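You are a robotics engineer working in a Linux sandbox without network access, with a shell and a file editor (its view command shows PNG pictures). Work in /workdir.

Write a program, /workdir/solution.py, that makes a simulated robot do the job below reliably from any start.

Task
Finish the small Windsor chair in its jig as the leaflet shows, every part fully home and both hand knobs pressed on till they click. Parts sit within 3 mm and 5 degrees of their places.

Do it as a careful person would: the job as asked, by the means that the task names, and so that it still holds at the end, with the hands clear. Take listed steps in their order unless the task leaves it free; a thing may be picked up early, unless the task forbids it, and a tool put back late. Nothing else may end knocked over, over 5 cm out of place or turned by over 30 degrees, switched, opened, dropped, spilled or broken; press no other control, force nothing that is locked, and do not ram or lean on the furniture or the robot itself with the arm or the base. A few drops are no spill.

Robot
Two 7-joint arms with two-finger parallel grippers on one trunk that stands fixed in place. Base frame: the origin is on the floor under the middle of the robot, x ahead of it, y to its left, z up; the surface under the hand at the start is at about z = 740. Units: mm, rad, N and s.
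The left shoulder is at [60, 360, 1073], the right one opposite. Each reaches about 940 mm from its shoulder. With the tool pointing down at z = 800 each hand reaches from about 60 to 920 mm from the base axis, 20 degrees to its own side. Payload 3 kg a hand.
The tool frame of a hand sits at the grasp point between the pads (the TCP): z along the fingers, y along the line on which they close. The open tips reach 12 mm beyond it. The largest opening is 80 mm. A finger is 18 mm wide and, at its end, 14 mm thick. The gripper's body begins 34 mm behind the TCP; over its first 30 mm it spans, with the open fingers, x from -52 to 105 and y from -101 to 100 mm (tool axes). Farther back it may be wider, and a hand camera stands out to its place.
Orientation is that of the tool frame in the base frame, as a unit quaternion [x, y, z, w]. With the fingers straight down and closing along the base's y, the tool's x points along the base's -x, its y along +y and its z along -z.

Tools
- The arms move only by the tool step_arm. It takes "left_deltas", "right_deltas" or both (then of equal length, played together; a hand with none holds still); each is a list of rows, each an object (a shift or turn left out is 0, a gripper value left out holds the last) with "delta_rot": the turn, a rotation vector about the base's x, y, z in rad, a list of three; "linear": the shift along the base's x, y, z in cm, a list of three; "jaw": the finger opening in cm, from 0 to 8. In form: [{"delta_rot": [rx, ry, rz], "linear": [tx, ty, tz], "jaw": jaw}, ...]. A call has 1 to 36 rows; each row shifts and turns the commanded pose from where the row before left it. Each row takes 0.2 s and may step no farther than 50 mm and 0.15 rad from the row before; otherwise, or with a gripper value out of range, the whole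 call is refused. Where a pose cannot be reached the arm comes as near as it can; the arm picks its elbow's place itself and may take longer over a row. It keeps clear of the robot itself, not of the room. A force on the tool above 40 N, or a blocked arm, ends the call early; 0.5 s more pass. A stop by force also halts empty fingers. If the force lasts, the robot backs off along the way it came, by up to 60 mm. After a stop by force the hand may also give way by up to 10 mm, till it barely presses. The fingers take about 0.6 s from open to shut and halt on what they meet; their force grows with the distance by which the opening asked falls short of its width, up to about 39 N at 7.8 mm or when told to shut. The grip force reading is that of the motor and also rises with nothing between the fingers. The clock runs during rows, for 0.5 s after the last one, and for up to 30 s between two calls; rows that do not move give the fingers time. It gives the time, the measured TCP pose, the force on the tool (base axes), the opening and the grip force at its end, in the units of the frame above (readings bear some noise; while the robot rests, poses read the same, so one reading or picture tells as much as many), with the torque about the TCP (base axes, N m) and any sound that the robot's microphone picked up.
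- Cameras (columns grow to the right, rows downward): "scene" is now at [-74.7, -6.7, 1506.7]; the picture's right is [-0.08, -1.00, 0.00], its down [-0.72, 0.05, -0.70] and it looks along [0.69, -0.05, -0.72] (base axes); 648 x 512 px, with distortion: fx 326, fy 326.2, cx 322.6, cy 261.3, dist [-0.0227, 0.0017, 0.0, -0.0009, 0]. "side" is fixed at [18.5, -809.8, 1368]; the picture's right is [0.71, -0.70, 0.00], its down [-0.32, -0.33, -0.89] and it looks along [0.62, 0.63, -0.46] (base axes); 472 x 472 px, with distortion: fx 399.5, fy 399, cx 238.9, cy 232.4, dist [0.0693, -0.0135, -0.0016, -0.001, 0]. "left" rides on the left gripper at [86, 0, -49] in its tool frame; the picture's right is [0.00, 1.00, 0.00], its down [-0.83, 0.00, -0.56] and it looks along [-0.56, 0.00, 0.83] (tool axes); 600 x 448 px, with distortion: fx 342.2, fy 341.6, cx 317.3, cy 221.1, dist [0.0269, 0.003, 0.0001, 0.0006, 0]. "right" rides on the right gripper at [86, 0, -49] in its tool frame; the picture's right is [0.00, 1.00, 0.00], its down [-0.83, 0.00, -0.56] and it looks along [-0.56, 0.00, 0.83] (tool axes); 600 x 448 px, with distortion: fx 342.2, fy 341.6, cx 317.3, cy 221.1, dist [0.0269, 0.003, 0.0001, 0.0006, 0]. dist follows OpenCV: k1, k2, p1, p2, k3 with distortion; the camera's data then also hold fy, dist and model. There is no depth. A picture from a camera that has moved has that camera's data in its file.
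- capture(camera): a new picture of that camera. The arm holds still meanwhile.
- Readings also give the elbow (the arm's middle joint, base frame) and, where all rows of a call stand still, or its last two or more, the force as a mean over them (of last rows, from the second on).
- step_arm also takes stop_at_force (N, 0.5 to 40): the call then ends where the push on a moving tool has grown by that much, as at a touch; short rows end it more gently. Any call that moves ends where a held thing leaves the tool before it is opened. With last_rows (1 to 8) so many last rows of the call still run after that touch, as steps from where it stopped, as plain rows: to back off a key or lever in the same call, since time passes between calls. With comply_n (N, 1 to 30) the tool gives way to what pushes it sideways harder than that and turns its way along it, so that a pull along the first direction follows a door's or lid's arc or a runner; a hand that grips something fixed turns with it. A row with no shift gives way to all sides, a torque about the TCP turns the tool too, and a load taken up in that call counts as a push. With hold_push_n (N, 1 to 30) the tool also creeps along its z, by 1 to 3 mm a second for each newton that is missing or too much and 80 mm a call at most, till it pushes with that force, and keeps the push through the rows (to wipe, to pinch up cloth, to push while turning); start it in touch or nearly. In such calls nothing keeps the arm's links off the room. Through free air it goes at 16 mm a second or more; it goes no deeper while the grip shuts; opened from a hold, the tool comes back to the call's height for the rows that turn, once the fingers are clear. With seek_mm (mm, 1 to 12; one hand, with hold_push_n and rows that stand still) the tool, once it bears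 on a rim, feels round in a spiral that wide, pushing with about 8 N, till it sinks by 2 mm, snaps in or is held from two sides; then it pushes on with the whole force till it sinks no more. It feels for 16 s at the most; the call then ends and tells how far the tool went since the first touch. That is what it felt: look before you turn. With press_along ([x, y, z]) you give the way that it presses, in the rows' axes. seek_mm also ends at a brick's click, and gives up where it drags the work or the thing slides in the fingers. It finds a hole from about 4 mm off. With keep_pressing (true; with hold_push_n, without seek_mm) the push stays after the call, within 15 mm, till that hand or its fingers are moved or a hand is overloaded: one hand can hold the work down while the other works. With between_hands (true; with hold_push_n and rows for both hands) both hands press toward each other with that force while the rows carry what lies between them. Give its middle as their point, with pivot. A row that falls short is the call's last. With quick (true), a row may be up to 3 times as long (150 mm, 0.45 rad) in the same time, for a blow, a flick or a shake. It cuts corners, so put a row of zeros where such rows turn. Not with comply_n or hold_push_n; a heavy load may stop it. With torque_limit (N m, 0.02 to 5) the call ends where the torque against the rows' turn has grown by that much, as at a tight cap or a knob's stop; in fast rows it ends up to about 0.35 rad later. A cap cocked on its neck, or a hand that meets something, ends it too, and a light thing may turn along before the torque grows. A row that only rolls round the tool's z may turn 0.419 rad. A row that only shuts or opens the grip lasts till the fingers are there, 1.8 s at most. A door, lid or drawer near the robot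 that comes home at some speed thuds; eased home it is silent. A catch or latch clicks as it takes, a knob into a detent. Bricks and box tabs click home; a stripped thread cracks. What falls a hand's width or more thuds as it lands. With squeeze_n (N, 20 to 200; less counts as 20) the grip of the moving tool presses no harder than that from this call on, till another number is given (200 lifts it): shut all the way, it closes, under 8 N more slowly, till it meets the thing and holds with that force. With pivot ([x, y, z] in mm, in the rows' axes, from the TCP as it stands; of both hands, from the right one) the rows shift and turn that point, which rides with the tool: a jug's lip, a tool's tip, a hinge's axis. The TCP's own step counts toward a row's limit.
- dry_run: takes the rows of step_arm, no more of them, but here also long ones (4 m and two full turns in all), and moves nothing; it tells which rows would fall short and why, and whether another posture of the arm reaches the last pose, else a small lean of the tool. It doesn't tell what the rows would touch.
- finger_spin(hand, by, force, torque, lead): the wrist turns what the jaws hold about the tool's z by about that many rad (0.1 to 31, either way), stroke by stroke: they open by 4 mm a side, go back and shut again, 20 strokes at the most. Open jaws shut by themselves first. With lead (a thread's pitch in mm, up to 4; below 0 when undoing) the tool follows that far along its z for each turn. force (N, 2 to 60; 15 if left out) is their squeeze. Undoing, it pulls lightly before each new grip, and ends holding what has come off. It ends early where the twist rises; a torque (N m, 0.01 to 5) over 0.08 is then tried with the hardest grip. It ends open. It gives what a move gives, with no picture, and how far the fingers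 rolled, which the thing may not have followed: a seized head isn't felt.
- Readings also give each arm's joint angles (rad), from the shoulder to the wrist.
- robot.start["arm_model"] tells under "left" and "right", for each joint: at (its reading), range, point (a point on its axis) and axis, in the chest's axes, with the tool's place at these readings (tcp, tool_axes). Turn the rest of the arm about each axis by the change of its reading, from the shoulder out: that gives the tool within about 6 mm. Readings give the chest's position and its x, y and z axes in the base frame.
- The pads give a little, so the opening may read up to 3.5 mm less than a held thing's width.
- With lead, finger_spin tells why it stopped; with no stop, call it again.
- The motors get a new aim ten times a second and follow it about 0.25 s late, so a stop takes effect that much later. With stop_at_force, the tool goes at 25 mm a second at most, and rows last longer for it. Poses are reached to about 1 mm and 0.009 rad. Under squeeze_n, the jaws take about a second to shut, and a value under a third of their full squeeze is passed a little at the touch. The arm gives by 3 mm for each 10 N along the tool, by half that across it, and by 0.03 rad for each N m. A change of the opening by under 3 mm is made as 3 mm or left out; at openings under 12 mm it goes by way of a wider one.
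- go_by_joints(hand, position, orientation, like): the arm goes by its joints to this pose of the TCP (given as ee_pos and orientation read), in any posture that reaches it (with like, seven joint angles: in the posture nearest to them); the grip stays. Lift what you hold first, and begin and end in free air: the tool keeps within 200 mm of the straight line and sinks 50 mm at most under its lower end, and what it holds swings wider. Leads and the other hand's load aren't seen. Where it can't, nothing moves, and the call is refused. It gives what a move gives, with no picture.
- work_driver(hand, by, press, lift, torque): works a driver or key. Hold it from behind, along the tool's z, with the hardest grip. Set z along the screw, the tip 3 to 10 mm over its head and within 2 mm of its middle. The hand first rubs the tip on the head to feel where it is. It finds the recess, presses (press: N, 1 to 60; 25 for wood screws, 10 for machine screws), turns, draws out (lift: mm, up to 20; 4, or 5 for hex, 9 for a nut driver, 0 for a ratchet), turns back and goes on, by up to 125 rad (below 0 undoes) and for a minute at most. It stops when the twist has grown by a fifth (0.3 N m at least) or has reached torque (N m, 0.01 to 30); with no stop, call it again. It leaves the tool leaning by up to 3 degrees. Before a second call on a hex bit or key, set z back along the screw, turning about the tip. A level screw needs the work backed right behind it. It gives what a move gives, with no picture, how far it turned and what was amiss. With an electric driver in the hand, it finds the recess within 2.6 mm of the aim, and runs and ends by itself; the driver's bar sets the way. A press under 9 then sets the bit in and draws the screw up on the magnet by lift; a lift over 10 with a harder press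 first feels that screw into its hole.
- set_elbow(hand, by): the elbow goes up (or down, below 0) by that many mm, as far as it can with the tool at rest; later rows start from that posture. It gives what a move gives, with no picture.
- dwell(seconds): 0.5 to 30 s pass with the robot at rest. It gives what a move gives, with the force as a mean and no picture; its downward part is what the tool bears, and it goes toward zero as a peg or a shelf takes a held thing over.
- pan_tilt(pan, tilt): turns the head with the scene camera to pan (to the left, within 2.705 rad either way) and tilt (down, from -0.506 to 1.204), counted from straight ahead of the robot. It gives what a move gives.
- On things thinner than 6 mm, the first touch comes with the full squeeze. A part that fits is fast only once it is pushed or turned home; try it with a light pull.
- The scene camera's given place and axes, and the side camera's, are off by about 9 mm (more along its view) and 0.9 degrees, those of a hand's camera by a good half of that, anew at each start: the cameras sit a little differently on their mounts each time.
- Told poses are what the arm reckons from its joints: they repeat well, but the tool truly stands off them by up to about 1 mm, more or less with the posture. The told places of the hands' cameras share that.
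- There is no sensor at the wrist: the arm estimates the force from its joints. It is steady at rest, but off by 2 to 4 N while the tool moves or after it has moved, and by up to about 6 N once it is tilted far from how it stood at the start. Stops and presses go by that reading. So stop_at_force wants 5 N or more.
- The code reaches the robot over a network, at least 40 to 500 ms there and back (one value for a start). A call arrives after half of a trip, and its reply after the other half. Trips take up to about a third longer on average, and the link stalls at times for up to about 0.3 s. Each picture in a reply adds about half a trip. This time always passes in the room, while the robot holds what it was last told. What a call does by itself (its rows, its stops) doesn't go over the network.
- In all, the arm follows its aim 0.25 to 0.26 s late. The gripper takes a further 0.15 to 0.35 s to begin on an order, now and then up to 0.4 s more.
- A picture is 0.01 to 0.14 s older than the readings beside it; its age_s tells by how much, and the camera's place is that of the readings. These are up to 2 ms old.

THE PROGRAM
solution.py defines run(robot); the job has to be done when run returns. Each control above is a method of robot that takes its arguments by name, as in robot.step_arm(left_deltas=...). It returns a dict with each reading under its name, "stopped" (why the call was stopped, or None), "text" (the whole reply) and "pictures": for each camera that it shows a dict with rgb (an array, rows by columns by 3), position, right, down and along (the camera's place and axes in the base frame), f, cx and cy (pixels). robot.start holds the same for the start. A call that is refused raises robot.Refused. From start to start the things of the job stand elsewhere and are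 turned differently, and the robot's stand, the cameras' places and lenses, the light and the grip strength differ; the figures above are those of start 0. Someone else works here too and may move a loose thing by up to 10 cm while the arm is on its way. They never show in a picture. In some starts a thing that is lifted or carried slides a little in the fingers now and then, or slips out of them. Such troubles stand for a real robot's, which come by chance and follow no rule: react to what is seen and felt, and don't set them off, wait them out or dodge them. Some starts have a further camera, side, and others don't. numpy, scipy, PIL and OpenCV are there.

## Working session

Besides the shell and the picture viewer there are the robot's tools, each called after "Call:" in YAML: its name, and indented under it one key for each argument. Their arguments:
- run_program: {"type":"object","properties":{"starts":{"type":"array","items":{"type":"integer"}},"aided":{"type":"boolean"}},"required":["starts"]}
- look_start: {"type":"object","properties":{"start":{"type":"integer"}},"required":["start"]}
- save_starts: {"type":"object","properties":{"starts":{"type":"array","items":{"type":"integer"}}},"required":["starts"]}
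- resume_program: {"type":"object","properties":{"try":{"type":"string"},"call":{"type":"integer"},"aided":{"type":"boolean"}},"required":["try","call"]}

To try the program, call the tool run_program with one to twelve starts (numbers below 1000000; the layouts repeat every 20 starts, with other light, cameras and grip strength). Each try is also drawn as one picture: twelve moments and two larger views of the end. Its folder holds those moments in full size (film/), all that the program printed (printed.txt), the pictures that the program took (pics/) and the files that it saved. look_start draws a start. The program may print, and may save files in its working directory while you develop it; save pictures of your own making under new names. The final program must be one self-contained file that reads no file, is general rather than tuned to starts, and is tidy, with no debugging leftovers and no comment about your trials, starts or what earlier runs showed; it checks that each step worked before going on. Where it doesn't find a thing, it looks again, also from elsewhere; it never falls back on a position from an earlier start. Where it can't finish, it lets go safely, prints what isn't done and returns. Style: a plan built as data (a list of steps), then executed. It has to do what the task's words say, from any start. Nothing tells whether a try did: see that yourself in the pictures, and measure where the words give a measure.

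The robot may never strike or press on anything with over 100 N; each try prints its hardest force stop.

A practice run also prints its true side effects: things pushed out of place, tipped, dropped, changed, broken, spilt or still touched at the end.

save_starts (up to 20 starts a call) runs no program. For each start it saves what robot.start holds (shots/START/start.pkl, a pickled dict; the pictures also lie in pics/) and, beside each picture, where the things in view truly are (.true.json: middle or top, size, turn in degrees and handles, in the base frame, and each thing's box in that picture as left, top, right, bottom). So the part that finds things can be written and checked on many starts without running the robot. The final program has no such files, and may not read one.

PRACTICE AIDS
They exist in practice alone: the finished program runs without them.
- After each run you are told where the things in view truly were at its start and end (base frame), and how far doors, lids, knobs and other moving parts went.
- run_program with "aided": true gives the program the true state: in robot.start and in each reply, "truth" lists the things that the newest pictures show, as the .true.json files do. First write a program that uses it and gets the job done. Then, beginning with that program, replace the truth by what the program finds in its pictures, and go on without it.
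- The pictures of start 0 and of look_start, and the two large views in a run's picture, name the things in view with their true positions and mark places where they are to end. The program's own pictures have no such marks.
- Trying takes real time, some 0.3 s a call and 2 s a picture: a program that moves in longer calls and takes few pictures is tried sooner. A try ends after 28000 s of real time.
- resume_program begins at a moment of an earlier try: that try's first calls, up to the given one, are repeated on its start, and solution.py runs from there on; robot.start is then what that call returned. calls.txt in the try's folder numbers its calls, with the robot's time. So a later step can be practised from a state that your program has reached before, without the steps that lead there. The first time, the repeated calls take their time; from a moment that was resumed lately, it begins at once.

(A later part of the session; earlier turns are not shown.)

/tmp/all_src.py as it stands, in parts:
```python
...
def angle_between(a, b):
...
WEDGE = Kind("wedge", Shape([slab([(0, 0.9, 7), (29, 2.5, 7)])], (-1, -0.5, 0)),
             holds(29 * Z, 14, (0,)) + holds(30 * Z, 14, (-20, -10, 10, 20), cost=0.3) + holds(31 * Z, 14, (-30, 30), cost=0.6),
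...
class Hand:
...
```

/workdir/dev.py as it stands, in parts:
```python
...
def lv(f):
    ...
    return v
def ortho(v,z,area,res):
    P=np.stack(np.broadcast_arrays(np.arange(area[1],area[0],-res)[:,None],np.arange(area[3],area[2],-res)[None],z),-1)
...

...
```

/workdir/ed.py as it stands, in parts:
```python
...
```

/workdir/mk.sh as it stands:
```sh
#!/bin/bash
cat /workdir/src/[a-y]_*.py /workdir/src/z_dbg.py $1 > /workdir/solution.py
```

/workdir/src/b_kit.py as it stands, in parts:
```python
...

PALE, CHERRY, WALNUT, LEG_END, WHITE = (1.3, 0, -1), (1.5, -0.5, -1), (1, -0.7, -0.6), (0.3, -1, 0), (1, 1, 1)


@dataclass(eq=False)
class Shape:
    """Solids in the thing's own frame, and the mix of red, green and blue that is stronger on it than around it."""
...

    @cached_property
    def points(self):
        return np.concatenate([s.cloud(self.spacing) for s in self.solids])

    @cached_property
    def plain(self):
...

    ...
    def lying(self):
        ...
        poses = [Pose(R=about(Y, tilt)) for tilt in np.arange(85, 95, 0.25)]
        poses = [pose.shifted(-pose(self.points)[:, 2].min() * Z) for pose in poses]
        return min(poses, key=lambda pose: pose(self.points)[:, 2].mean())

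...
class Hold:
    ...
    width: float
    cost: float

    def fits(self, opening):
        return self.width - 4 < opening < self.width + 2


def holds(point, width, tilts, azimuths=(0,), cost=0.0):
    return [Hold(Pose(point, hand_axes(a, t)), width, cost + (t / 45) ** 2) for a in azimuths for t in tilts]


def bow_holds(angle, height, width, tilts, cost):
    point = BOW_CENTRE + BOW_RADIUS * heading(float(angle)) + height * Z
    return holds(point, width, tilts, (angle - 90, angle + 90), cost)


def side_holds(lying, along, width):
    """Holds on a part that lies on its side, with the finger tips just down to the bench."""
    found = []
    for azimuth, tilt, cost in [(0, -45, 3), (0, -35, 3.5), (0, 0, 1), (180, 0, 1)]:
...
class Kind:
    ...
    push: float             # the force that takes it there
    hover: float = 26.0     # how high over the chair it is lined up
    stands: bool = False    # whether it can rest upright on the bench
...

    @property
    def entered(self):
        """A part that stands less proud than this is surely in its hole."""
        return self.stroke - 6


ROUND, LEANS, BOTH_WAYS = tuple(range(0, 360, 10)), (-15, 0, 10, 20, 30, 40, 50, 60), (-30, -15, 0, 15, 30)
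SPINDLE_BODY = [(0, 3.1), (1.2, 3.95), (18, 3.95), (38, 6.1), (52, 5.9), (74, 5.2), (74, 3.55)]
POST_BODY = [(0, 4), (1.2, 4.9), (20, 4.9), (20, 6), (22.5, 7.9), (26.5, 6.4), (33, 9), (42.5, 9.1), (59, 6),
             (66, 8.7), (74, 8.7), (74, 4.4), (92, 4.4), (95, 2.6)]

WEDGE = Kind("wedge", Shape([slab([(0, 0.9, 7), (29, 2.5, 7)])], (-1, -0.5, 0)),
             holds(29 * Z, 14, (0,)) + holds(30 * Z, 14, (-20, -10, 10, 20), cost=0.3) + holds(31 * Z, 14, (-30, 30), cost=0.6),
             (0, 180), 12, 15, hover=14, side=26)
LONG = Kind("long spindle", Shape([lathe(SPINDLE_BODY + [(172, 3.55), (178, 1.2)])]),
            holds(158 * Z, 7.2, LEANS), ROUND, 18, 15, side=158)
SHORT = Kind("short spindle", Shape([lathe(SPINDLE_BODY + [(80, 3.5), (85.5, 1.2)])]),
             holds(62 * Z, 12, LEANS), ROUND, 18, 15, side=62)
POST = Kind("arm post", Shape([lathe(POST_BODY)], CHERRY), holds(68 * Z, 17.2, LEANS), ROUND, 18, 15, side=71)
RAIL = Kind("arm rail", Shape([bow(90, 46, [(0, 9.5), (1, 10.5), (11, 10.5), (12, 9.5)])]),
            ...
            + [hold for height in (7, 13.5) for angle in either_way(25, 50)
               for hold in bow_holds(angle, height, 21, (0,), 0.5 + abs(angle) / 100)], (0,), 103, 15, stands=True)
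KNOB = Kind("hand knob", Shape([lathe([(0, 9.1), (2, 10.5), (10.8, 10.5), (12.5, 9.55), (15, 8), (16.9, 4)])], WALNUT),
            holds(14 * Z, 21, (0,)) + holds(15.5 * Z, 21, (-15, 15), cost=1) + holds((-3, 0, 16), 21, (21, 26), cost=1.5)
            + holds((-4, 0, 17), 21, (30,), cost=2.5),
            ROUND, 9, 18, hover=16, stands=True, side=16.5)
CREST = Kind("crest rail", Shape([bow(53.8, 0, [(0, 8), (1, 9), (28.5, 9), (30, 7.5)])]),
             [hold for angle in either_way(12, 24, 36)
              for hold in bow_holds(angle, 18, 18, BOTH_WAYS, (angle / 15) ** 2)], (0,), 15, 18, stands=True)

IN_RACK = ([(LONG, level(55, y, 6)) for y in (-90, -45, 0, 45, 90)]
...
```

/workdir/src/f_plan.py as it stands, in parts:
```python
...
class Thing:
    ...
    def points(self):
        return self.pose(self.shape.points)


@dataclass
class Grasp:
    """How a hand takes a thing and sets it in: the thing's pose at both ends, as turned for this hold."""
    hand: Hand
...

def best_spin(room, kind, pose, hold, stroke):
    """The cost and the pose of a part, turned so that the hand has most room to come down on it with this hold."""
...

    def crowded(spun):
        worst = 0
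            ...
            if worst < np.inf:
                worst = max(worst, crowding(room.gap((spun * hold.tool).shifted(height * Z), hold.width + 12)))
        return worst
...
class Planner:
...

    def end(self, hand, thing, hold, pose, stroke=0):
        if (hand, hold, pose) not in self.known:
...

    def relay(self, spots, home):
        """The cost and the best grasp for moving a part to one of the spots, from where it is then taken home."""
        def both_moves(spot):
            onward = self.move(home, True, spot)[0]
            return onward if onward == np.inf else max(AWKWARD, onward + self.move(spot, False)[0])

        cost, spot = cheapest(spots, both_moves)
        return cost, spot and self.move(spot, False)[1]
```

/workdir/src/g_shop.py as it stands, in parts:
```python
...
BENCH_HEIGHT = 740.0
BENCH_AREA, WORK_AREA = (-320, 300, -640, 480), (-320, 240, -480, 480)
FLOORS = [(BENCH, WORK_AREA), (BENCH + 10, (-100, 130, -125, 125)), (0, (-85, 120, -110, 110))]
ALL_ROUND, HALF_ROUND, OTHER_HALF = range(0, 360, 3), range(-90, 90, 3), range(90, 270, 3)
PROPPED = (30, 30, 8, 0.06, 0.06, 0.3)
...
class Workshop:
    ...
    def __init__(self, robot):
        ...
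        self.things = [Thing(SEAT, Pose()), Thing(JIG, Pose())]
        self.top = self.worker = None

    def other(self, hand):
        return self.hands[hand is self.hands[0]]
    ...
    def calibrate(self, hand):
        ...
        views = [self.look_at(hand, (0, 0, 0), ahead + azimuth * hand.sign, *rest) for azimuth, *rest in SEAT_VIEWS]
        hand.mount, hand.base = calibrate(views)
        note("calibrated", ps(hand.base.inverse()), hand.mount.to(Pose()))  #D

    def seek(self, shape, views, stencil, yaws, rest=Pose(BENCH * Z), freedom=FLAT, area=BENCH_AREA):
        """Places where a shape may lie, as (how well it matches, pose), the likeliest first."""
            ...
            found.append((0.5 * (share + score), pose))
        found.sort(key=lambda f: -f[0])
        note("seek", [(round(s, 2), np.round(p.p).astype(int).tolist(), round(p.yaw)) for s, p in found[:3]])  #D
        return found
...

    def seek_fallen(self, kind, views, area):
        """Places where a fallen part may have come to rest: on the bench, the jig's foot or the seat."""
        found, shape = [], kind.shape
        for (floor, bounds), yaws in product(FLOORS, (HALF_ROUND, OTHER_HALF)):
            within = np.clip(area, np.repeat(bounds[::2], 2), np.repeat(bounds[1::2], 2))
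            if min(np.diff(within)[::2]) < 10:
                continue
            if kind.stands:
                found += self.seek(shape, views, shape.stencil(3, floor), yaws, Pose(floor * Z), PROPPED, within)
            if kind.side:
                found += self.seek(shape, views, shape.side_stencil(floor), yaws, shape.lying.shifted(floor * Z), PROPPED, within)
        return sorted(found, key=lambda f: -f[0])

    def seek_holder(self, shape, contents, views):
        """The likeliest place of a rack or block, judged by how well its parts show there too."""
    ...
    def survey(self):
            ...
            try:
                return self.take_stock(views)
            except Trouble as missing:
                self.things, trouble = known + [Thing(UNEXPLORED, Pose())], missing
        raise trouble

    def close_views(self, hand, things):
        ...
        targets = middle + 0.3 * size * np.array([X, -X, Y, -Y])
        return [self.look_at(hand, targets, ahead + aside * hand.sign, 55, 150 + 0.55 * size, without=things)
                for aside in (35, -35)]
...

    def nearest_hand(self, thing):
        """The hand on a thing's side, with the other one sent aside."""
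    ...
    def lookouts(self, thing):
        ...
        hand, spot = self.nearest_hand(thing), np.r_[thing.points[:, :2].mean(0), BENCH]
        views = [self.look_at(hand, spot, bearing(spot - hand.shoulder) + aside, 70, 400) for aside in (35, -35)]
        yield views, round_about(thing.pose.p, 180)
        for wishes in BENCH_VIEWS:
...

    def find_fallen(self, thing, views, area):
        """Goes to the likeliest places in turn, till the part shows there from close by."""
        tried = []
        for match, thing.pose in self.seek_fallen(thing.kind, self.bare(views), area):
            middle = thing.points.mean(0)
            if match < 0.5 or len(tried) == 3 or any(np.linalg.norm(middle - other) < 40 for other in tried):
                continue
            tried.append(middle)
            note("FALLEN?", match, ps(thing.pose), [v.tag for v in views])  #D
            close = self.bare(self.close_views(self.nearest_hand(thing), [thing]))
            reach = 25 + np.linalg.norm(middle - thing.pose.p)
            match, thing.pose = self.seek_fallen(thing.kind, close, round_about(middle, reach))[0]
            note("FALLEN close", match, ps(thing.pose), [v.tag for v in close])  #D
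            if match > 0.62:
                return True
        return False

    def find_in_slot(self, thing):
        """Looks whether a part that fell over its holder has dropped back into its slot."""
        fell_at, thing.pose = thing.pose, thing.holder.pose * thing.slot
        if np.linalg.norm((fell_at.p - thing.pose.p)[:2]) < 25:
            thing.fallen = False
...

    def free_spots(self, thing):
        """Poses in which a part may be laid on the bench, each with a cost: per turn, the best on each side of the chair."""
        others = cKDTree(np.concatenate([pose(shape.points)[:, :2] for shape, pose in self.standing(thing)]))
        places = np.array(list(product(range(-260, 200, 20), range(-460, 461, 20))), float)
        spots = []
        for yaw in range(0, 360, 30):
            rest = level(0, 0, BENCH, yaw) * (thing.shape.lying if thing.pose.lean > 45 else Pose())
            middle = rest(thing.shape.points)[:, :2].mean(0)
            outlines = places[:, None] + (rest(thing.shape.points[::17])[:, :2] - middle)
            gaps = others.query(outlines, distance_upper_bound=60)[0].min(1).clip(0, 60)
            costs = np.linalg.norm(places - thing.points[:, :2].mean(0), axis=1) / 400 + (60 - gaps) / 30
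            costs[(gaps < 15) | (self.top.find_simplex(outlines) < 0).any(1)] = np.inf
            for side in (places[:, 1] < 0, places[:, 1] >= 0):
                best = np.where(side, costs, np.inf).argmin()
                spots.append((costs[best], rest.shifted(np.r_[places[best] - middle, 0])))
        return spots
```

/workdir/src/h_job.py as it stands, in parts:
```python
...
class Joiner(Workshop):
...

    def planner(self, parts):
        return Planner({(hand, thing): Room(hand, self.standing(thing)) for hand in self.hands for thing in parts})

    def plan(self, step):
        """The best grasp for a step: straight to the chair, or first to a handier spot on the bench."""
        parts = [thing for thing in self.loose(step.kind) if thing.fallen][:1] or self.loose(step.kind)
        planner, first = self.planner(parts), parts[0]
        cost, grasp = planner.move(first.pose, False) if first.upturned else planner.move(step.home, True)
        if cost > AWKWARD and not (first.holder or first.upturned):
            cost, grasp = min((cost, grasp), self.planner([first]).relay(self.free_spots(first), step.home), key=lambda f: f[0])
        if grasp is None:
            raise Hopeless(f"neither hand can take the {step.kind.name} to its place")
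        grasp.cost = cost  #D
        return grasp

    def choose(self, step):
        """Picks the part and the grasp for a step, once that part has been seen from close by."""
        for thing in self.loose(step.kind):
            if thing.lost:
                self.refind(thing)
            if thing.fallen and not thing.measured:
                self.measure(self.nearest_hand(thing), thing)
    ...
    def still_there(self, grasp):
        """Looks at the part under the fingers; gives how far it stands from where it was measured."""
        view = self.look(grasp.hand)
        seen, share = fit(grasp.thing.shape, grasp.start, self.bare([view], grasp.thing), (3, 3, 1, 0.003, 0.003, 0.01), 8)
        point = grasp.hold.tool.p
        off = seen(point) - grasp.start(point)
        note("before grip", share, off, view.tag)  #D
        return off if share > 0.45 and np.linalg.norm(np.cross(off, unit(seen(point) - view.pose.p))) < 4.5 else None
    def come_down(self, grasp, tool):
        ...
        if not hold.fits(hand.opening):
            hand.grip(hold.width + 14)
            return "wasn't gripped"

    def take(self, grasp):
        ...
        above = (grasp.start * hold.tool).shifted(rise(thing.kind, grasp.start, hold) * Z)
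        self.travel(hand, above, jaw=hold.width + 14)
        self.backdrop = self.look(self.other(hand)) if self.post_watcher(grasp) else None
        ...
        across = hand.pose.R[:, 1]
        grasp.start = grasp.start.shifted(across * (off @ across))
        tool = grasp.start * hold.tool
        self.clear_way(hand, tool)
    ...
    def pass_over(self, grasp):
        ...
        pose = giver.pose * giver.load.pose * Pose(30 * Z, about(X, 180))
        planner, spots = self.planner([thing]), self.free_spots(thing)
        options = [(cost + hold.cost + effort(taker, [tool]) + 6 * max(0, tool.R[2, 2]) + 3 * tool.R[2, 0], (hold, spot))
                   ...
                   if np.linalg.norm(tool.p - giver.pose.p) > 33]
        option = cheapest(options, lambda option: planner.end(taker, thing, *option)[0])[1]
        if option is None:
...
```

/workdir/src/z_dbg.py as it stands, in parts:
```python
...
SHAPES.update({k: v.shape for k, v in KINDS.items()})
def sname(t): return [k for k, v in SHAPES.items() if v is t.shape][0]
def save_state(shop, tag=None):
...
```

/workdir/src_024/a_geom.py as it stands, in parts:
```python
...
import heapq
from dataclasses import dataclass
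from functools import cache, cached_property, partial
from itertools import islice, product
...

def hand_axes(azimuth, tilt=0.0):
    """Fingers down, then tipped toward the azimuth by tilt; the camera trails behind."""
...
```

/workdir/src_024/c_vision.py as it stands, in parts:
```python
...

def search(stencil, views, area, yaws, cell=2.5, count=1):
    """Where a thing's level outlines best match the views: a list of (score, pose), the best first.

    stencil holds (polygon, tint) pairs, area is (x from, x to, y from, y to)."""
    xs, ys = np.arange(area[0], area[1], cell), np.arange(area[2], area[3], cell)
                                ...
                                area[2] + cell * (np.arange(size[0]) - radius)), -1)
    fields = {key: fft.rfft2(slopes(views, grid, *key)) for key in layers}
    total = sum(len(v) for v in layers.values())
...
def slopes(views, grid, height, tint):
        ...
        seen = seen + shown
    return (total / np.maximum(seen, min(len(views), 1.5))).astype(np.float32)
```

```bash
cd /workdir && cat > t.py <<'E'
from ed import *
sub('a_geom.py','from dataclasses import dataclass\n','from dataclasses import dataclass, replace\n')
sub('a_geom.py','''def hand_axes(''','''def unrolled(pose):
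    """The pose of a part that lies on its side, without any roll about its length."""
    across = unit(np.cross(Z, pose.R[:, 2]))
    return Pose(pose.p, np.c_[np.cross(across, pose.R[:, 2]), across, pose.R[:, 2]])


def hand_axes(''')
# kit
sub('b_kit.py','PALE, CHERRY, WALNUT, LEG_END, WHITE = (1.3, 0, -1), (1.5, -0.5, -1), (1, -0.7, -0.6), (0.3, -1, 0), (1, 1, 1)',
 'PALE, CHERRY, WALNUT, LEG_END = (1.3, 0, -1), (1.5, -0.5, -1), (1, -0.7, -0.6), (0.3, -1, 0)\nWHITE, DARK = (1, 1, 1), (-1, -0.5, 0)')
sub('b_kit.py','''        poses = [pose.shifted(-pose(self.points)[:, 2].min() * Z) for pose in poses]
''','''        poses = [pose.shifted(-np.array([self.length / 2, 0, pose(self.points)[:, 2].min()])) for pose in poses]
''')
sub('b_kit.py','''    @cached_property
    def plain(self):
        """The same shape, to be seen against any background."""
        return Shape(self.solids, None, self.spacing)
''','''    @property
    def length(self):
        return self.points[:, 2].max()

    @cached_property
    def plain(self):
        """The same shape, to be seen against any background."""
        return replace(self, tint=None)
''')
cut('b_kit.py','''    cost: float

    def fits''','def holds(','''    cost: float
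    skew: float = 0.0       # by how many degrees the shutting fingers first turn a part that lies askew between them

    @property
    def span(self):
        """How much room the part needs between the open fingers."""
        return 18 * np.tan(np.radians(abs(self.skew))) + self.width / np.cos(np.radians(self.skew))

    def squared(self, pose, share=1.0):
        """The pose of a part once the fingers have turned it, by that share of the skew."""
        pivot = level(*pose(self.tool.p))
        return pivot * level(0, 0, 0, share * self.skew) * pivot.inverse() * pose

    def fits(self, opening):
        return 0.5 * self.width < opening < self.width + 2.5


''')
cut('b_kit.py','def side_holds(','@dataclass(eq=False)\nclass Kind','''def side_hold(shape, along, azimuth, tilt, cost, skew=0):
    """A hold on a part that lies on its side, with the finger tips just down to the bench."""
    axes = hand_axes(azimuth, tilt)
    tool = Pose((shape.lying(along * Z)[0], 0, np.abs(axes[2]) @ (9, 0, 12) + 0.3), axes)
    width = 2 * shape.points[np.abs(shape.points[:, 2] - along) < 8, 1].max()
    return Hold(shape.lying.inverse() * tool, width, cost, skew)


''')
cut('b_kit.py','''    hover: float = 26.0''','''    @property
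    def entered''','''    tints: tuple            # how it stands out from the bench, and from pale wood
    hover: float = 26.0     # how high over the chair it is lined up
    stands: bool = False    # whether it can rest upright on the bench
    side: float = None      # where along its z it is gripped, if it can rest on its side

    def __post_init__(self):
        self.guises = [replace(self.shape, tint=tint) for tint in self.tints]
        if self.side:
            self.holds += [side_hold(self.shape, self.side, 0, tilt, cost) for tilt, cost in [(-45, 3), (-35, 3.5)]]

    @cached_property
    def rescues(self):
        """Holds for getting a part that lies on its side out into the open."""
        length = self.shape.length
        return [side_hold(self.shape, along, azimuth, tilt, 1 + (tilt / 45) ** 2 + (skew / 25) ** 2 + abs(along - length / 2) / 80, skew)
                for along in np.linspace(10, length - 8, 1 + round(length / 30)) for azimuth in (0, 180)
                for tilt in (-45, -25, -12, 0, 12, 25) for skew in (either_way(30, 55) if tilt > -30 else [0])]

''')
s=open('src/b_kit.py').read()
for a,b in [('(29, 2.5, 7)])], (-1, -0.5, 0))','(29, 2.5, 7)])], DARK)'),('(0, 180), 12, 15, hover','(0, 180), 12, 15, (WALNUT, DARK), hover'),
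 ('ROUND, 18, 15, side=158','ROUND, 18, 15, (PALE, WHITE), side=158'),('ROUND, 18, 15, side=62','ROUND, 18, 15, (PALE, WHITE), side=62'),
 ('ROUND, 18, 15, side=71','ROUND, 18, 15, (CHERRY, DARK), side=71'),('0.5 + abs(angle) / 100)], (0,), 103, 15, stands','0.5 + abs(angle) / 100)],\n            (0,), 103, 15, (PALE, WHITE), stands'),
 ('ROUND, 9, 18, hover','ROUND, 9, 18, (WALNUT, DARK), hover'),('(angle / 15) ** 2)], (0,), 15, 18, stands','(angle / 15) ** 2)],\n             (0,), 15, 18, (PALE, WHITE), stands')]:
    assert s.count(a)==1,a; s=s.replace(a,b)
open('src/b_kit.py','w').write(s)
# vision
sub('c_vision.py','def search(stencil, views, area, yaws, cell=2.5, count=1):','def search(stencil, views, area, yaws, cell=2.5, count=1, earlier=()):')
sub('c_vision.py','area is (x from, x to, y from, y to)."""','area is (x from, x to, y from, y to); what the earlier views show doesn\'t count."""')
sub('c_vision.py','fft.rfft2(slopes(views, grid, *key))','fft.rfft2(slopes(views, grid, *key) - slopes(earlier, grid, *key))')
sub('c_vision.py','return (total / np.maximum(seen, min(len(views), 1.5))).astype(np.float32)','return np.float32(total / np.maximum(seen, np.clip(len(views), 1, 1.5)))')
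# planning
cut('f_plan.py','def best_spin(','    def crowded(spun):','''def best_spin(room, kind, pose, hold, stroke, span):
    """The cost and the pose of a part, turned so that the hand has most room to come down on it with this hold."""
    hand, heights = room.hand, np.arange(0, stroke + rise(kind, pose, hold) + 1, 20)

''')
sub('f_plan.py','.shifted(height * Z), hold.width + 12)))','.shifted(height * Z), span + 12)))')
cut('f_plan.py','    def end(self, hand','    def relay(self','''    def placing(self, hand, thing, hold, pose, stroke=0):
        if (hand, hold, pose, stroke) not in self.known:
            self.known[hand, hold, pose, stroke] = best_spin(self.rooms[hand, thing], thing.kind, pose, hold, stroke, hold.width)
        return self.known[hand, hold, pose, stroke]

    def taking(self, hand, thing, hold, pose):
        if (hand, hold, pose) not in self.known:
            room = self.rooms[hand, thing]
            swept = [hold.squared(pose, share)(thing.shape.points) for share in (0.5, 0.75, 1)]
            jams = hold.skew and (room.tree.query(swept, distance_upper_bound=5)[0] < 4).mean() > 0.01
            self.known[hand, hold, pose] = (np.inf, None) if jams else best_spin(room, thing.kind, hold.squared(pose), hold, 0, hold.span)
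        return self.known[hand, hold, pose]

    def move(self, goal, final, start=None):
        """The cost and the best grasp for taking a part to the goal, from where it is or from start."""
        grasps = {}

        def both_ends(option):
            hand, thing, hold = option
            if final and self.placing(hand, thing, hold, goal, thing.kind.stroke)[1] is None:
                return np.inf
            taking, taken = self.taking(hand, thing, hold, start or thing.pose)
            if taken is None:
                return np.inf
            placing, placed = self.placing(hand, thing, hold, goal, thing.kind.stroke * final)
            grasps[option] = Grasp(hand, thing, hold, taken, placed, final)
            return placing + taking

        options = [(hold.cost * (1 if final else 0.5) + np.linalg.norm(thing.pose.p - goal.p) / 1000
                    + 0.5 * (hand.sign * thing.pose.p[1] < 0), (hand, thing, hold)) for hand, thing in self.rooms
                   for hold in (thing.kind.rescues if thing.lies and not final else thing.kind.holds)]
        cost, option = cheapest(options, both_ends)
        return cost, grasps.get(option)

''')
sub('f_plan.py','''        return self.pose(self.shape.points)
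''','''        return self.pose(self.shape.points)

    @property
    def lies(self):
        return self.pose.lean > 45
''')
sub('h_job.py','planner.end(taker, thing, *option)','planner.placing(taker, thing, *option)')
cut('h_job.py','    def planner(self, parts):','    def choose(self','''    def planner(self, parts):
        return Planner({(hand, thing): Room(hand, self.standing(thing)) for hand in self.hands for thing in parts})

    def best_grasp(self, parts, home):
        """The best grasp on one of the parts: straight to the chair, or first to a handier spot on the bench."""
        planner, first = self.planner(parts), parts[0]
        cost, grasp = planner.move(first.pose, False) if first.upturned else planner.move(home, True)
        if cost > AWKWARD and not (first.holder or first.upturned):
            cost, grasp = min((cost, grasp), self.planner([first]).relay(self.free_spots(first), home), key=lambda f: f[0])
        if grasp: grasp.cost = cost  #D
        return grasp

    def plan(self, step):
        """The grasp for a step. A fallen part comes first; if it can't go to this place, it waits for a later one."""
        loose = self.loose(step.kind)
        for parts in [[thing] for thing in loose if thing.fallen] + [[thing for thing in loose if not thing.fallen]]:
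            if parts and (grasp := self.best_grasp(parts, step.home)):
                return grasp
        raise Hopeless(f"neither hand can take the {step.kind.name} to its place")

''')
cut('h_job.py','        view = self.look(grasp.hand)\n        seen, share','        note("before grip"','''        view, thing = self.look(grasp.hand), grasp.thing
        seen, share = fit(thing.shape, thing.pose, self.bare([view], thing), (3, 3, 1, 0.003, 0.003, 0.01), 8)
        point = thing.pose.local(grasp.start(grasp.hold.tool.p))
        off = seen(point) - thing.pose(point)
''')
sub('h_job.py','''            hand.grip(hold.width + 14)
            return "wasn't''','''            hand.grip(hold.span + 14)
            return "wasn't''')
sub('h_job.py','self.travel(hand, above, jaw=hold.width + 14)','self.travel(hand, above, jaw=hold.span + 14)')
sub('h_job.py','''        grasp.start = grasp.start.shifted(across * (off @ across))
''','''        grasp.start, thing.pose = (pose.shifted(across * (off @ across)) for pose in (grasp.start, thing.pose))
''')
# workshop
cut('g_shop.py','BENCH_AREA, WORK_AREA','ALL_ROUND, HALF','''BENCH_AREA, WORK_AREA = (-320, 300, -640, 480), (-320, 260, -480, 480)
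# The heights on which a fallen part may rest: the bench, the jig's foot, the rack or block, the seat.
FLOORS = (BENCH, BENCH + 9, BENCH + 17, 0)
''')
sub('g_shop.py','self.top = self.worker = None\n','self.top = self.worker = None\n        self.earlier = []\n')
cut('g_shop.py','    def seek(self, shape','        found.sort(','''    def seek(self, shape, views, stencil, yaws, rest=Pose(BENCH * Z), freedom=FLAT, area=BENCH_AREA, **options):
        """Places where a shape may lie, as (how well it matches, pose), the likeliest first."""
        found = []
        for score, guess in search(stencil, views, area, yaws, **{"count": 5, **options}):
            pose, share = fit(shape, guess * rest, views, freedom)
            found.append((0.5 * (share + score), pose))
''')
sub('g_shop.py','''        note("seek", ''','''        if not options: note("seek", ''')
cut('g_shop.py','    def seek_fallen(','    def seek_holder(','''    def seek_fallen(self, kind, views, area):
        """Places where a fallen part may have come to rest, upright or on its side."""
        area, found = np.clip(area, np.repeat(WORK_AREA[::2], 2), np.repeat(WORK_AREA[1::2], 2)), []
        for floor, shape, yaws in product(FLOORS, kind.guises, (HALF_ROUND, OTHER_HALF)):
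            rests = [(shape.stencil(3, floor), Pose())] * kind.stands
            rests += [(shape.side_stencil(floor), shape.lying)] if kind.side else []
            for stencil, rest in rests:
                found += self.seek(shape, views, stencil, yaws, rest.shifted(floor * Z), FLAT if floor == BENCH else PROPPED,
                                   area, count=2, earlier=self.earlier)
        return sorted((f for f in found if f[1](kind.shape.points)[:, 2].min() > BENCH - 3), key=lambda f: -f[0])

''')
sub('g_shop.py','''        hand.mount, hand.base = calibrate(views)
''','''        hand.mount, hand.base = calibrate(views)
''')
sub('g_shop.py','''                return self.take_stock(views)
''','''                self.take_stock(views)
                self.earlier = self.bare(views)
                return
''')
cut('g_shop.py','        return [self.look_at(hand, targets, ahead + aside','    def nearest_hand','''        return [self.look_at(hand, targets, ahead + aside * hand.sign, elevation, 150 + 0.55 * size, without=things)
                for aside, elevation in [(35, 55), (-35, 55)] + [(0, 85)] * things[0].fallen]

    def inspect(self, hand, things):
        """Measures things that stand together."""
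        views = self.close_views(hand, things)
        for thing in things:
            clear, freedom = self.bare(views, thing), PROPPED if thing.kind is RAIL or thing.fallen else FLAT
            pose, share, shape = max(((*fit(shape, thing.pose, clear, freedom, reach), shape) for reach in (5, 11)
                                      for shape in (thing.kind.guises if thing.fallen else [thing.shape])), key=lambda f: f[1])
            note("inspect", thing.kind.name, share, ps(pose), pose.p - thing.pose.p, [v.tag for v in views])  #D
            if share > 0.5:
                thing.pose, thing.shape, thing.measured = unrolled(pose) if thing.lies else pose, shape, True
                thing.upturned = thing.kind is CREST and thing.fallen and holes_show(pose, clear)

''')
sub('g_shop.py','''bearing(spot - hand.shoulder) + aside, 70, 400) for aside in (35, -35)]
        yield views, round_about(thing.pose.p, 180)''','''bearing(spot - hand.shoulder) + aside, elevation, 400)
                 for aside, elevation in [(35, 70), (-35, 70)] + [(0, 88)] * thing.fallen]
        yield views, round_about(spot if thing.kind.side else thing.pose.p, 180)''')
sub('g_shop.py','''            reach = 25 + np.linalg.norm(middle - thing.pose.p)
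            match, thing.pose = self.seek_fallen(thing.kind, close, round_about(middle, reach))[0]''','''            reach = 25 if thing.lies else 25 + np.linalg.norm(middle - thing.pose.p)
            match, thing.pose = self.seek_fallen(thing.kind, close, round_about(middle, reach))[0]''')
sub('g_shop.py','(thing.shape.lying if thing.pose.lean > 45 else Pose())','(thing.shape.lying if thing.lies else Pose())')
sub('z_dbg.py','def sname(t): return [k for k, v in SHAPES.items() if v is t.shape][0]','def sname(t): return [k for k, v in SHAPES.items() if v.solids is t.shape.solids][0]')
sub('z_dbg.py','''    for h, w in zip(shop.hands, s.get('worker\'''','''    import glob
    d = os.path.dirname(f); z = [g for g in sorted(glob.glob(d + '/state*.pkl')) if pickle.load(open(g, 'rb'))['tag'] == 0]
    if z and getattr(shop, 'want_earlier', True):
        s0 = pickle.load(open(z[0], 'rb')); P = [g for g in sorted(glob.glob(d + '/p???.pkl')) if int(g[-7:-4]) <= s0['calls']]
        shop.earlier = [lv(g).behind([(SHAPES[n], Pose(*p)) for n, p, _, _ in s0['things']]) for g in P[9:13] + P[22:]]
    for h, w in zip(shop.hands, s.get('worker\'''')
s=open('dev.py').read(); i=s.index('def lv('); j=s.index('def ortho(')
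open('src/z_dbg.py','a').write(s[i:j]); open('dev.py','w').write(s[:i]+s[j:])
E
python t.py && python final.py && cat > t.py <<'E'
from dev import *
def first_look(run,k=0):
    L=open(f'runs/{run}/log.txt').read().split('\n')
    for i,l in enumerate(L):
        if 'slipped out' in l and 'RETRY' in l:
            n=int(l[1:].split()[0]); P=[g for g in sorted(glob.glob(f'runs/{run}/p???.pkl')) if int(g[-7:-4])>n][:2]
            yield n,P
for run in ['025_start215','025_start208']:
    for n,P in first_look(run):
        sh=Joiner(FakeRobot()); load_state(sh,f'runs/{run}/state{n:03d}.pkl'); t=[t for t in sh.things if t.lost][0]
        t0=time.time(); F=sh.seek_fallen(t.kind,sh.bare([lv(p) for p in P]),round_about(t.points.mean(0),180))
        print(run,t.kind.name,len(sh.earlier),round(time.time()-t0),[(round(s,2),np.round(p(t.shape.points).mean(0)).tolist(),round(bearing(p.R[:,2]))) for s,p in F[:12]])
E
python t.py
```

```text
1892 lines; longest 138
once: ['__call__', 'numpy', 'run', '__post_init__', '__mul__']
dbg: []
025_start215 wedge 8 3 [(0.71, [-118.0, 247.0, -122.0], 2), (0.71, [-226.0, 102.0, -134.0], -90), (0.7, [-226.0, 109.0, -134.0], 90), (0.7, [-118.0, 247.0, -129.0], 3), (0.69, [-117.0, 247.0, -134.0], 3), (0.69, [-124.0, 247.0, -128.0], -177), (0.68, [-123.0, 247.0, -134.0], -179), (0.68, [-224.0, 113.0, -124.0], 89), (0.67, [-125.0, 246.0, -122.0], -178), (0.66, [-224.0, 107.0, -123.0], -91), (0.66, [-225.0, 173.0, -1.0], 88), (0.65, [-224.0, 166.0, 1.0], -89)]
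025_start208 short spindle 8 3 [(0.96, [20.0, 185.0, -126.0], 10), (0.94, [20.0, 185.0, -127.0], 10), (0.93, [21.0, 185.0, -129.0], 10), (0.9, [20.0, 185.0, -126.0], 10), (0.89, [17.0, 184.0, -124.0], -173), (0.88, [24.0, 185.0, -129.0], -172), (0.87, [20.0, 185.0, -127.0], 10), (0.84, [16.0, 184.0, -123.0], -172), (0.83, [21.0, 185.0, -129.0], 10), (0.81, [23.0, 186.0, -122.0], -169), (0.77, [32.0, 187.0, -123.0], -169), (0.76, [14.0, 183.0, -129.0], -173)]
```

```bash
cd /workdir && cat > t.py <<'E'
from ed import *
cut('g_shop.py','    def find_fallen(self','    def find_in_slot','''    def find_fallen(self, thing, views, area):
        """Goes to the likeliest places in turn, till the part shows there clearly from close by."""
        places = [(match - 0.12 * (self.top.find_simplex(middle[:2]) < 0), middle, pose)
                  for match, pose in self.seek_fallen(thing.kind, self.bare(views), area)
                  for middle in [pose(thing.shape.points).mean(0)]]
        note("TRUTH", truth(self.hands[0], thing.kind.name))  #D
        tried, best = [], (0, thing.pose)
        for match, middle, thing.pose in sorted(places, key=lambda f: -f[0]):
            if match < 0.5 or best[0] > 0.75 or len(tried) == 3 or any(np.linalg.norm(middle - other) < 40 for other in tried):
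                continue
            tried.append(middle)
            note("FALLEN?", match, middle, ps(thing.pose), [v.tag for v in views])  #D
            close = self.bare(self.close_views(self.nearest_hand(thing), [thing]))
            reach = 25 if thing.lies else 25 + np.linalg.norm(middle - thing.pose.p)
            found = self.seek_fallen(thing.kind, close, round_about(middle, reach))[:1]
            if found: note("FALLEN close", found[0][0], found[0][1](thing.shape.points).mean(0), ps(found[0][1]), [v.tag for v in close])  #D
            best = max([best] + found, key=lambda f: f[0])
        match, thing.pose = best
        return match > 0.62

''')
E
python t.py; python - <<'E'
s=open('/workdir/hook.py').read()+'''
def run(robot):
    shop=DBG['shop']=Joiner(robot)
    shop.survey(); save_state(shop,0); doom(robot); DROP['on']=False; rng=DROP['rng']
    doomed={int(rng.integers(a,b)) for a,b in [(0,4),(4,9),(9,13),(13,15),(15,16),(16,18),(18,19)]}
    for k,step in enumerate(PLAN):
        if not shop.loose(step.kind): continue
        if k in doomed: doom(robot)
        try:
            shop.do(step); save_state(shop,k+1)
            if k in doomed: print('OK','(no drop)'*DROP['on'])
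            DROP['on']=False
        except Exception as e:
            print('FAIL',step.name,e); note('TROUBLE',traceback.format_exc()[-500:]); save_state(shop,99)
            DROP['on']=False; shop.withdraw()
            shop.things=[t for t in shop.things if not (t.lost and not t.home)]
            for t in shop.things:
                if t.fallen and not t.home: t.kind=None
            if step.kind is RAIL: break
    shop.withdraw()
'''
open('/workdir/x8.py','w').write(s)
E
python - <<'E'
import pickle,json,glob
print(json.load(open(glob.glob('/workdir/shots/0/pics/*left*.true.json')[0]))[0] if glob.glob('/workdir/shots/0/pics/*left*.true.json') else glob.glob('/workdir/shots/0/*'))
E
./mk.sh x8.py; python -c "import ast;ast.parse(open('solution.py').read())"
```

```text
Traceback (most recent call last):
  File "<stdin>", line 2, in <module>
KeyError: 0
```

```bash
cd /workdir && cat > t.py <<'E'
from dev import *
C='''024_start200/state586 024_start200/state627 024_start201/state428 024_start201/state581 024_start202/state552 024_start203/state508 024_start203/state615 024_start204/state419 024_start205/state510 024_start207/state462 024_start207/state503 024_start206/state340 024_start207/state129 025_start208/state403'''.split()
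for c in C:
    sh=Joiner(FakeRobot()); sh.want_earlier=False; load_state(sh,f'runs/{c}.pkl')
    t=[t for t in sh.things if t.fallen and not t.home and t.pose.lean>45][0]; t.pose=unrolled(t.pose)
    step=[s for s in PLAN if s.kind is t.kind][-1 if t.kind is WEDGE else 2 if t.kind is LONG else 0]
    t0=time.time(); g=sh.best_grasp([t],step.home)
    print(c[9:],t.kind.name[:5],np.round(t.points.mean(0)[:2]),round(time.time()-t0),g and (g.hand.side,round(g.cost,1),g.final,g.hold.tool.p,g.hold.skew,round(angle_between((g.start*g.hold.tool).R[:,2],-Z)),np.round(g.goal(t.shape.points).mean(0)),round(bearing(g.goal.R[:,2]))))
E
time python t.py
```

```text
200/state586 short [  54. -279.] 4 ('right', np.float64(8.4), False, array([-7.74,  0.  , 32.4 ]), 0, 6, array([ 100., -400., -129.]), 120)
200/state627 arm p [ 12. 152.] 3 None
201/state428 short [125.  75.] 4 None
201/state581 long  [205.  65.] 4 ('left', np.float64(10.0), False, array([-8.35,  0.  ,  9.85]), -30, 24, array([-120.,  180., -130.]), -150)
202/state552 long  [ 94. 125.] 2 None
203/state508 long  [170. -64.] 3 None
203/state615 long  [173.  56.] 3 None
204/state419 arm p [-35. 146.] 3 None
205/state510 short [   7. -305.] 3 ('right', np.float64(10.8), False, array([-7.74,  0.  , 32.4 ]), 0, 12, array([-120.,  180., -129.]), 180)
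207/state462 short [ -56. -286.] 5 ('right', np.float64(7.9), False, array([-6.42,  0.  , 54.92]), 0, 0, array([-140., -280., -129.]), -60)
207/state503 arm p [  29. -154.] 3 None
206/state340 wedge [42. 38.] 1 ('right', np.float64(8.5), True, array([-12.9 ,   0.  ,  26.73]), 0, 35, array([-42.,  52.,   6.]), 0)
207/state129 wedge [ 4. 56.] 1 ('left', np.float64(7.5), True, array([-12.9 ,   0.  ,  26.73]), 0, 35, array([-42.,  52.,   6.]), 0)
208/state403 short [ 21. 184.] 4 None
real	0m44.032s
user	0m42.084s
sys	0m0.301s
```

```bash
cd /workdir && cat > t.py <<'E'
from dev import *
C='''024_start200/state627 024_start201/state428 024_start202/state552 024_start203/state615 024_start204/state419 024_start207/state503'''.split()
for c in C:
    sh=Joiner(FakeRobot()); sh.want_earlier=False; load_state(sh,f'runs/{c}.pkl')
    t=[t for t in sh.things if t.fallen and not t.home and t.pose.lean>45][0]; t.pose=unrolled(t.pose)
    pl=sh.planner([t]); K=t.kind
    ok=[(h.side[0],round(hold.tool.p[2]),hold.skew) for h in sh.hands for hold in K.rescues if pl.taking(h,t,hold,t.pose)[1]]
    nojam=[(h.side[0],round(hold.tool.p[2]),hold.skew) for h in sh.hands for hold in K.rescues if best_spin(pl.rooms[h,t],K,hold.squared(t.pose),hold,0,hold.span)[1]]
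    homes=[[round(float(pl.placing(h,t,hold,s.home,K.stroke)[0]),1) for h in sh.hands for hold in K.holds[-2:]] for s in PLAN if s.kind is K]
    sp=[s for s in sh.free_spots(t) if s[0]<np.inf]
    on=sum(any(pl.taking(h,t,hold,p)[1] for h in sh.hands for hold in K.holds[-2:]) for _,p in sp)
    print(c[9:],K.name,'takes',len(ok),ok[:3],'nojam',len(nojam),nojam[:3],'homes',homes,'spots',len(sp),on)
E
time python t.py
```

```text
200/state627 arm post takes 1 [('l', 36, 0)] nojam 3 [('l', 10, -30), ('l', 36, 0), ('r', 10, -30)] homes [[0.1, 0.2, 0.2, 0.3], [0.1, 0.2, 0.1, 0.2]] spots 24 5
201/state428 short spindle takes 0 [] nojam 0 [] homes [[0.8, 0.8, 0.2, 0.2], [0.2, 0.2, 0.5, 0.5], [0.4, 0.9, 0.2, 0.3], [0.2, 0.2, 0.3, 0.6]] spots 24 7
202/state552 long spindle takes 2 [('l', 170, 0), ('l', 170, 0)] nojam 2 [('l', 170, 0), ('l', 170, 0)] homes [[0.0, 0.1, 0.1, 0.2], [0.0, 0.1, 0.1, 0.2], [0.0, 0.1, 0.1, 0.1], [0.0, 0.1, 0.0, 0.0], [0.1, 0.1, 0.0, 0.1]] spots 19 0
203/state615 long spindle takes 0 [] nojam 8 [('l', 10, -55), ('l', 10, -55), ('l', 10, -55)] homes [[0.1, 0.2, 0.1, 0.2], [0.1, 0.2, 0.1, 0.1], [0.1, 0.2, 0.0, 0.1], [0.1, 0.2, 0.0, 0.1], [0.1, 0.2, 0.0, 0.1]] spots 23 2
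204/state419 arm post takes 4 [('l', 10, 0), ('l', 36, 0), ('r', 10, 0)] nojam 10 [('l', 10, -30), ('l', 10, 0), ('l', 10, -30)] homes [[0.0, 0.1, 0.1, 0.2], [0.1, 0.2, 0.1, 0.2]] spots 24 1
207/state503 arm post takes 0 [] nojam 0 [] homes [[0.1, 0.2, 0.1, 0.2], [0.2, 0.2, 0.1, 0.2]] spots 24 4
real	0m25.171s
user	0m23.724s
sys	0m0.401s
```

```bash
cd /workdir && cat > t.py <<'E'
from ed import *
sub('b_kit.py','either_way(30, 55) if tilt','either_way(15, 30, 45, 60) if tilt')
cut('f_plan.py','    def relay(self',None,'''    def relay(self, spots, home):
        """The cost and the best grasp for moving a part to one of the spots, from where it is then taken home."""
        def ways():
            for cost, spot in spots:
                if (cost := cost + self.move(home, True, spot)[0]) < np.inf:
                    there, grasp = self.move(spot, False)
                    if grasp:
                        yield max(AWKWARD, cost + there), grasp

        return min(islice(ways(), 30), key=lambda way: way[0], default=(np.inf, None))
''')
cut('g_shop.py','    def free_spots(self',None,'''    def free_spots(self, thing):
        """Poses in which a part may be laid on the bench, each with a cost, the best first."""
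        others = cKDTree(np.concatenate([pose(shape.points)[:, :2] for shape, pose in self.standing(thing)]))
        places = np.array(list(product(range(-260, 200, 25), range(-450, 451, 25))), float)
        spots = []
        for yaw in range(0, 360, 30):
            rest = level(0, 0, BENCH, yaw) * (thing.shape.lying if thing.lies else Pose())
            middle = rest(thing.shape.points)[:, :2].mean(0)
            outlines = places[:, None] + (rest(thing.shape.points[::17])[:, :2] - middle)
            gaps = others.query(outlines, distance_upper_bound=60)[0].min(1).clip(0, 60)
            costs = np.linalg.norm(places - thing.points[:, :2].mean(0), axis=1) / 400 + (60 - gaps) / 30
            free = (gaps > 15) & (self.top.find_simplex(outlines) >= 0).all(1)
            spots += [(cost, rest.shifted(np.r_[place - middle, 0])) for cost, place in zip(costs[free], places[free])]
        return sorted(spots, key=lambda spot: spot[0])
''')
sub('h_job.py','planner, spots = self.planner([thing]), self.free_spots(thing)','planner, spots = self.planner([thing]), self.free_spots(thing)[:150]')
E
python t.py; cat > t.py <<'E'
from dev import *
C='''024_start200/state586 024_start200/state627 024_start201/state428 024_start201/state581 024_start202/state552 024_start203/state508 024_start203/state615 024_start204/state419 024_start205/state510 024_start207/state462 024_start207/state503 024_start206/state340 025_start208/state403'''.split()
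for c in C:
    sh=Joiner(FakeRobot()); sh.want_earlier=False; load_state(sh,f'runs/{c}.pkl')
    t=[t for t in sh.things if t.fallen and not t.home and t.pose.lean>45][0]; t.pose=unrolled(t.pose)
    step=[s for s in PLAN if s.kind is t.kind][-1 if t.kind is WEDGE else 2 if t.kind is LONG else 0]
    t0=time.time(); g=sh.best_grasp([t],step.home)
    print(c[9:],t.kind.name[:5],len(sh.free_spots(t)),round(time.time()-t0),g and (g.hand.side,round(float(g.cost),1),g.final,g.hold.tool.p,g.hold.skew,round(angle_between((g.start*g.hold.tool).R[:,2],-Z)),np.round(g.goal(t.shape.points).mean(0)),round(bearing(g.goal.R[:,2]))),flush=True)
E
time timeout 550 python t.py
```

```text
200/state586 short 1117 9 ('right', 6.5, False, array([-7.74,  0.  , 32.4 ]), 0, 6, array([-110., -350., -129.]), 0)
200/state627 arm p 1044 42 None
201/state428 short 1411 60 None
201/state581 long  534 36 ('left', 9.1, False, array([-7.28,  0.  ,  9.87]), 0, 11, array([-110., -175., -130.]), -30)
202/state552 long  304 14 ('left', 13.8, False, array([-10.07,   0.  , 169.82]), 0, 12, array([ -85., -150., -130.]), 180)
203/state508 long  297 16 None
203/state615 long  297 17 None
204/state419 arm p 1019 37 ('right', 11.8, False, array([-2.76,  0.  ,  9.96]), 0, 6, array([ -85., -325., -126.]), 0)
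205/state510 short 679 36 ('right', 9.4, False, array([-7.74,  0.  , 32.4 ]), 0, 12, array([ 165., -450., -129.]), -90)
207/state462 short 1180 9 ('right', 7.5, False, array([-8.03,  0.  , 54.89]), 0, 12, array([-185., -250., -129.]), 90)
207/state503 arm p 1086 49 None
206/state340 wedge 2612 9 ('right', 8.5, True, array([-12.9 ,   0.  ,  26.73]), 0, 35, array([-42.,  52.,   6.]), 0)
208/state403 short 1199 48 None
real	6m23.621s
user	6m8.957s
sys	0m0.845s
```

```bash
cd /workdir && cat > t.py <<'E'
from dev import *
c='024_start200/state627'
sh=Joiner(FakeRobot()); sh.want_earlier=False; load_state(sh,f'runs/{c}.pkl')
t=[t for t in sh.things if t.fallen and not t.home and t.pose.lean>45][0]; t.pose=unrolled(t.pose); K=t.kind
pl=sh.planner([t]); home=HOMES['arm post 1 of 2'].home
ok=[(h,hold) for h in sh.hands for hold in K.rescues if pl.taking(h,t,hold,t.pose)[1]]
for h,hold in ok: print(h.side,hold.tool.p,hold.skew,(K.shape.lying*hold.tool).R[:,2],(K.shape.lying*hold.tool).R[:,1])
sp=sh.free_spots(t); on=[p for _,p in sp if pl.move(home,True,p)[1]]
print(len(on),[(np.round(p(t.shape.points).mean(0)[:2]).tolist(),round(bearing(p.R[:,2]))) for p in on[::6]])
for h,hold in ok: print(sum(pl.placing(h,t,hold,p)[1] is not None for p in on),sum(pl.placing(h,t,hold,p)[1] is not None for _,p in sp[:100]))
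E
time timeout 550 python t.py
```

```text
left [-3.1   0.   35.63] 0 [ 0.  0. -1.] [0. 1. 0.]
171 [([-10.0, 175.0], 150), ([-110.0, -350.0], 120), ([-110.0, -375.0], 30), ([15.0, 175.0], 120), ([115.0, -425.0], 120), ([90.0, -375.0], -60), ([90.0, -400.0], -60), ([90.0, -400.0], 60), ([-85.0, -250.0], -90), ([140.0, -450.0], 120), ([65.0, -375.0], 90), ([90.0, -350.0], 150), ([115.0, -375.0], 120), ([-60.0, -400.0], 150), ([65.0, -375.0], 60), ([65.0, -425.0], 90), ([65.0, -350.0], 60), ([-60.0, -325.0], -30), ([90.0, -350.0], 90), ([115.0, -350.0], 120), ([-60.0, -325.0], 150), ([15.0, -425.0], 0), ([115.0, -350.0], 150), ([-110.0, -250.0], -90), ([65.0, -325.0], 30), ([65.0, -350.0], 30), ([40.0, -400.0], 30), ([-60.0, -425.0], 150), ([40.0, -425.0], 30)]
0 10
real	0m42.826s
user	0m41.354s
sys	0m0.241s
```

```bash
cd /workdir && cat > t.py <<'E'
from ed import *
cut('f_plan.py','    def relay(self',None,'''    def relay(self, spots, home):
        """The cost and the best grasp for moving a part to a spot from where it is then taken home, or else toward one."""
        def onward(spot):
            return self.move(home, True, spot)[0]

        def best(ahead):
            ways = ((max(AWKWARD, cost + ahead(spot) + there), grasp) for cost, spot in spots if ahead(spot) < np.inf
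                    for there, grasp in [self.move(spot, False)] if grasp)
            return min(islice(ways, 30), key=lambda way: way[0], default=None)

        handy = any(onward(spot) < np.inf for _, spot in spots)
        return handy and (best(onward) or best(lambda spot: 4 * AWKWARD)) or (np.inf, None)
''')
E
python t.py; cat > t.py <<'E'
from dev import *
C='''024_start200/state627 024_start207/state462 '''.split()
for c in C:
    sh=Joiner(FakeRobot()); sh.want_earlier=False; load_state(sh,f'runs/{c}.pkl')
    t=[t for t in sh.things if t.fallen and not t.home and t.pose.lean>45][0]; t.pose=unrolled(t.pose)
    step=[s for s in PLAN if s.kind is t.kind][-1 if t.kind is WEDGE else 2 if t.kind is LONG else 0]
    for k in range(4):
        t0=time.time(); g=sh.best_grasp([t],step.home)
        print(c[9:],t.kind.name[:5],round(time.time()-t0),g and (g.hand.side,round(float(g.cost),1),g.final,g.hold.tool.p,g.hold.skew,round(angle_between((g.start*g.hold.tool).R[:,2],-Z)),np.round(g.goal(t.shape.points).mean(0)),round(bearing(g.goal.R[:,2]))),flush=True)
        if not g or g.final: break
        t.pose=unrolled(g.goal)
E
time timeout 550 python t.py;  ./mk.sh x8.py
```

```text
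200/state627 arm p 50 ('left', 23.7, False, array([-3.1 ,  0.  , 35.63]), 0, 6, array([ -10.,  225., -126.]), -60)
200/state627 arm p 33 ('right', 9.2, False, array([-3.1 ,  0.  , 35.63]), 30, 0, array([-110., -350., -126.]), 0)
200/state627 arm p 0 ('right', 4.3, True, array([-6.55,  0.  , 70.91]), 0, 35, array([-20., -88.,  29.]), 0)
207/state462 short 8 ('right', 7.5, False, array([-8.03,  0.  , 54.89]), 0, 12, array([-185., -250., -129.]), 90)
207/state462 short 1 ('right', 4.4, True, array([-9.51,  0.  , 61.88]), 0, 35, array([ 56., -78.,  23.]), 0)
real	1m33.298s
user	1m29.575s
sys	0m0.258s
```

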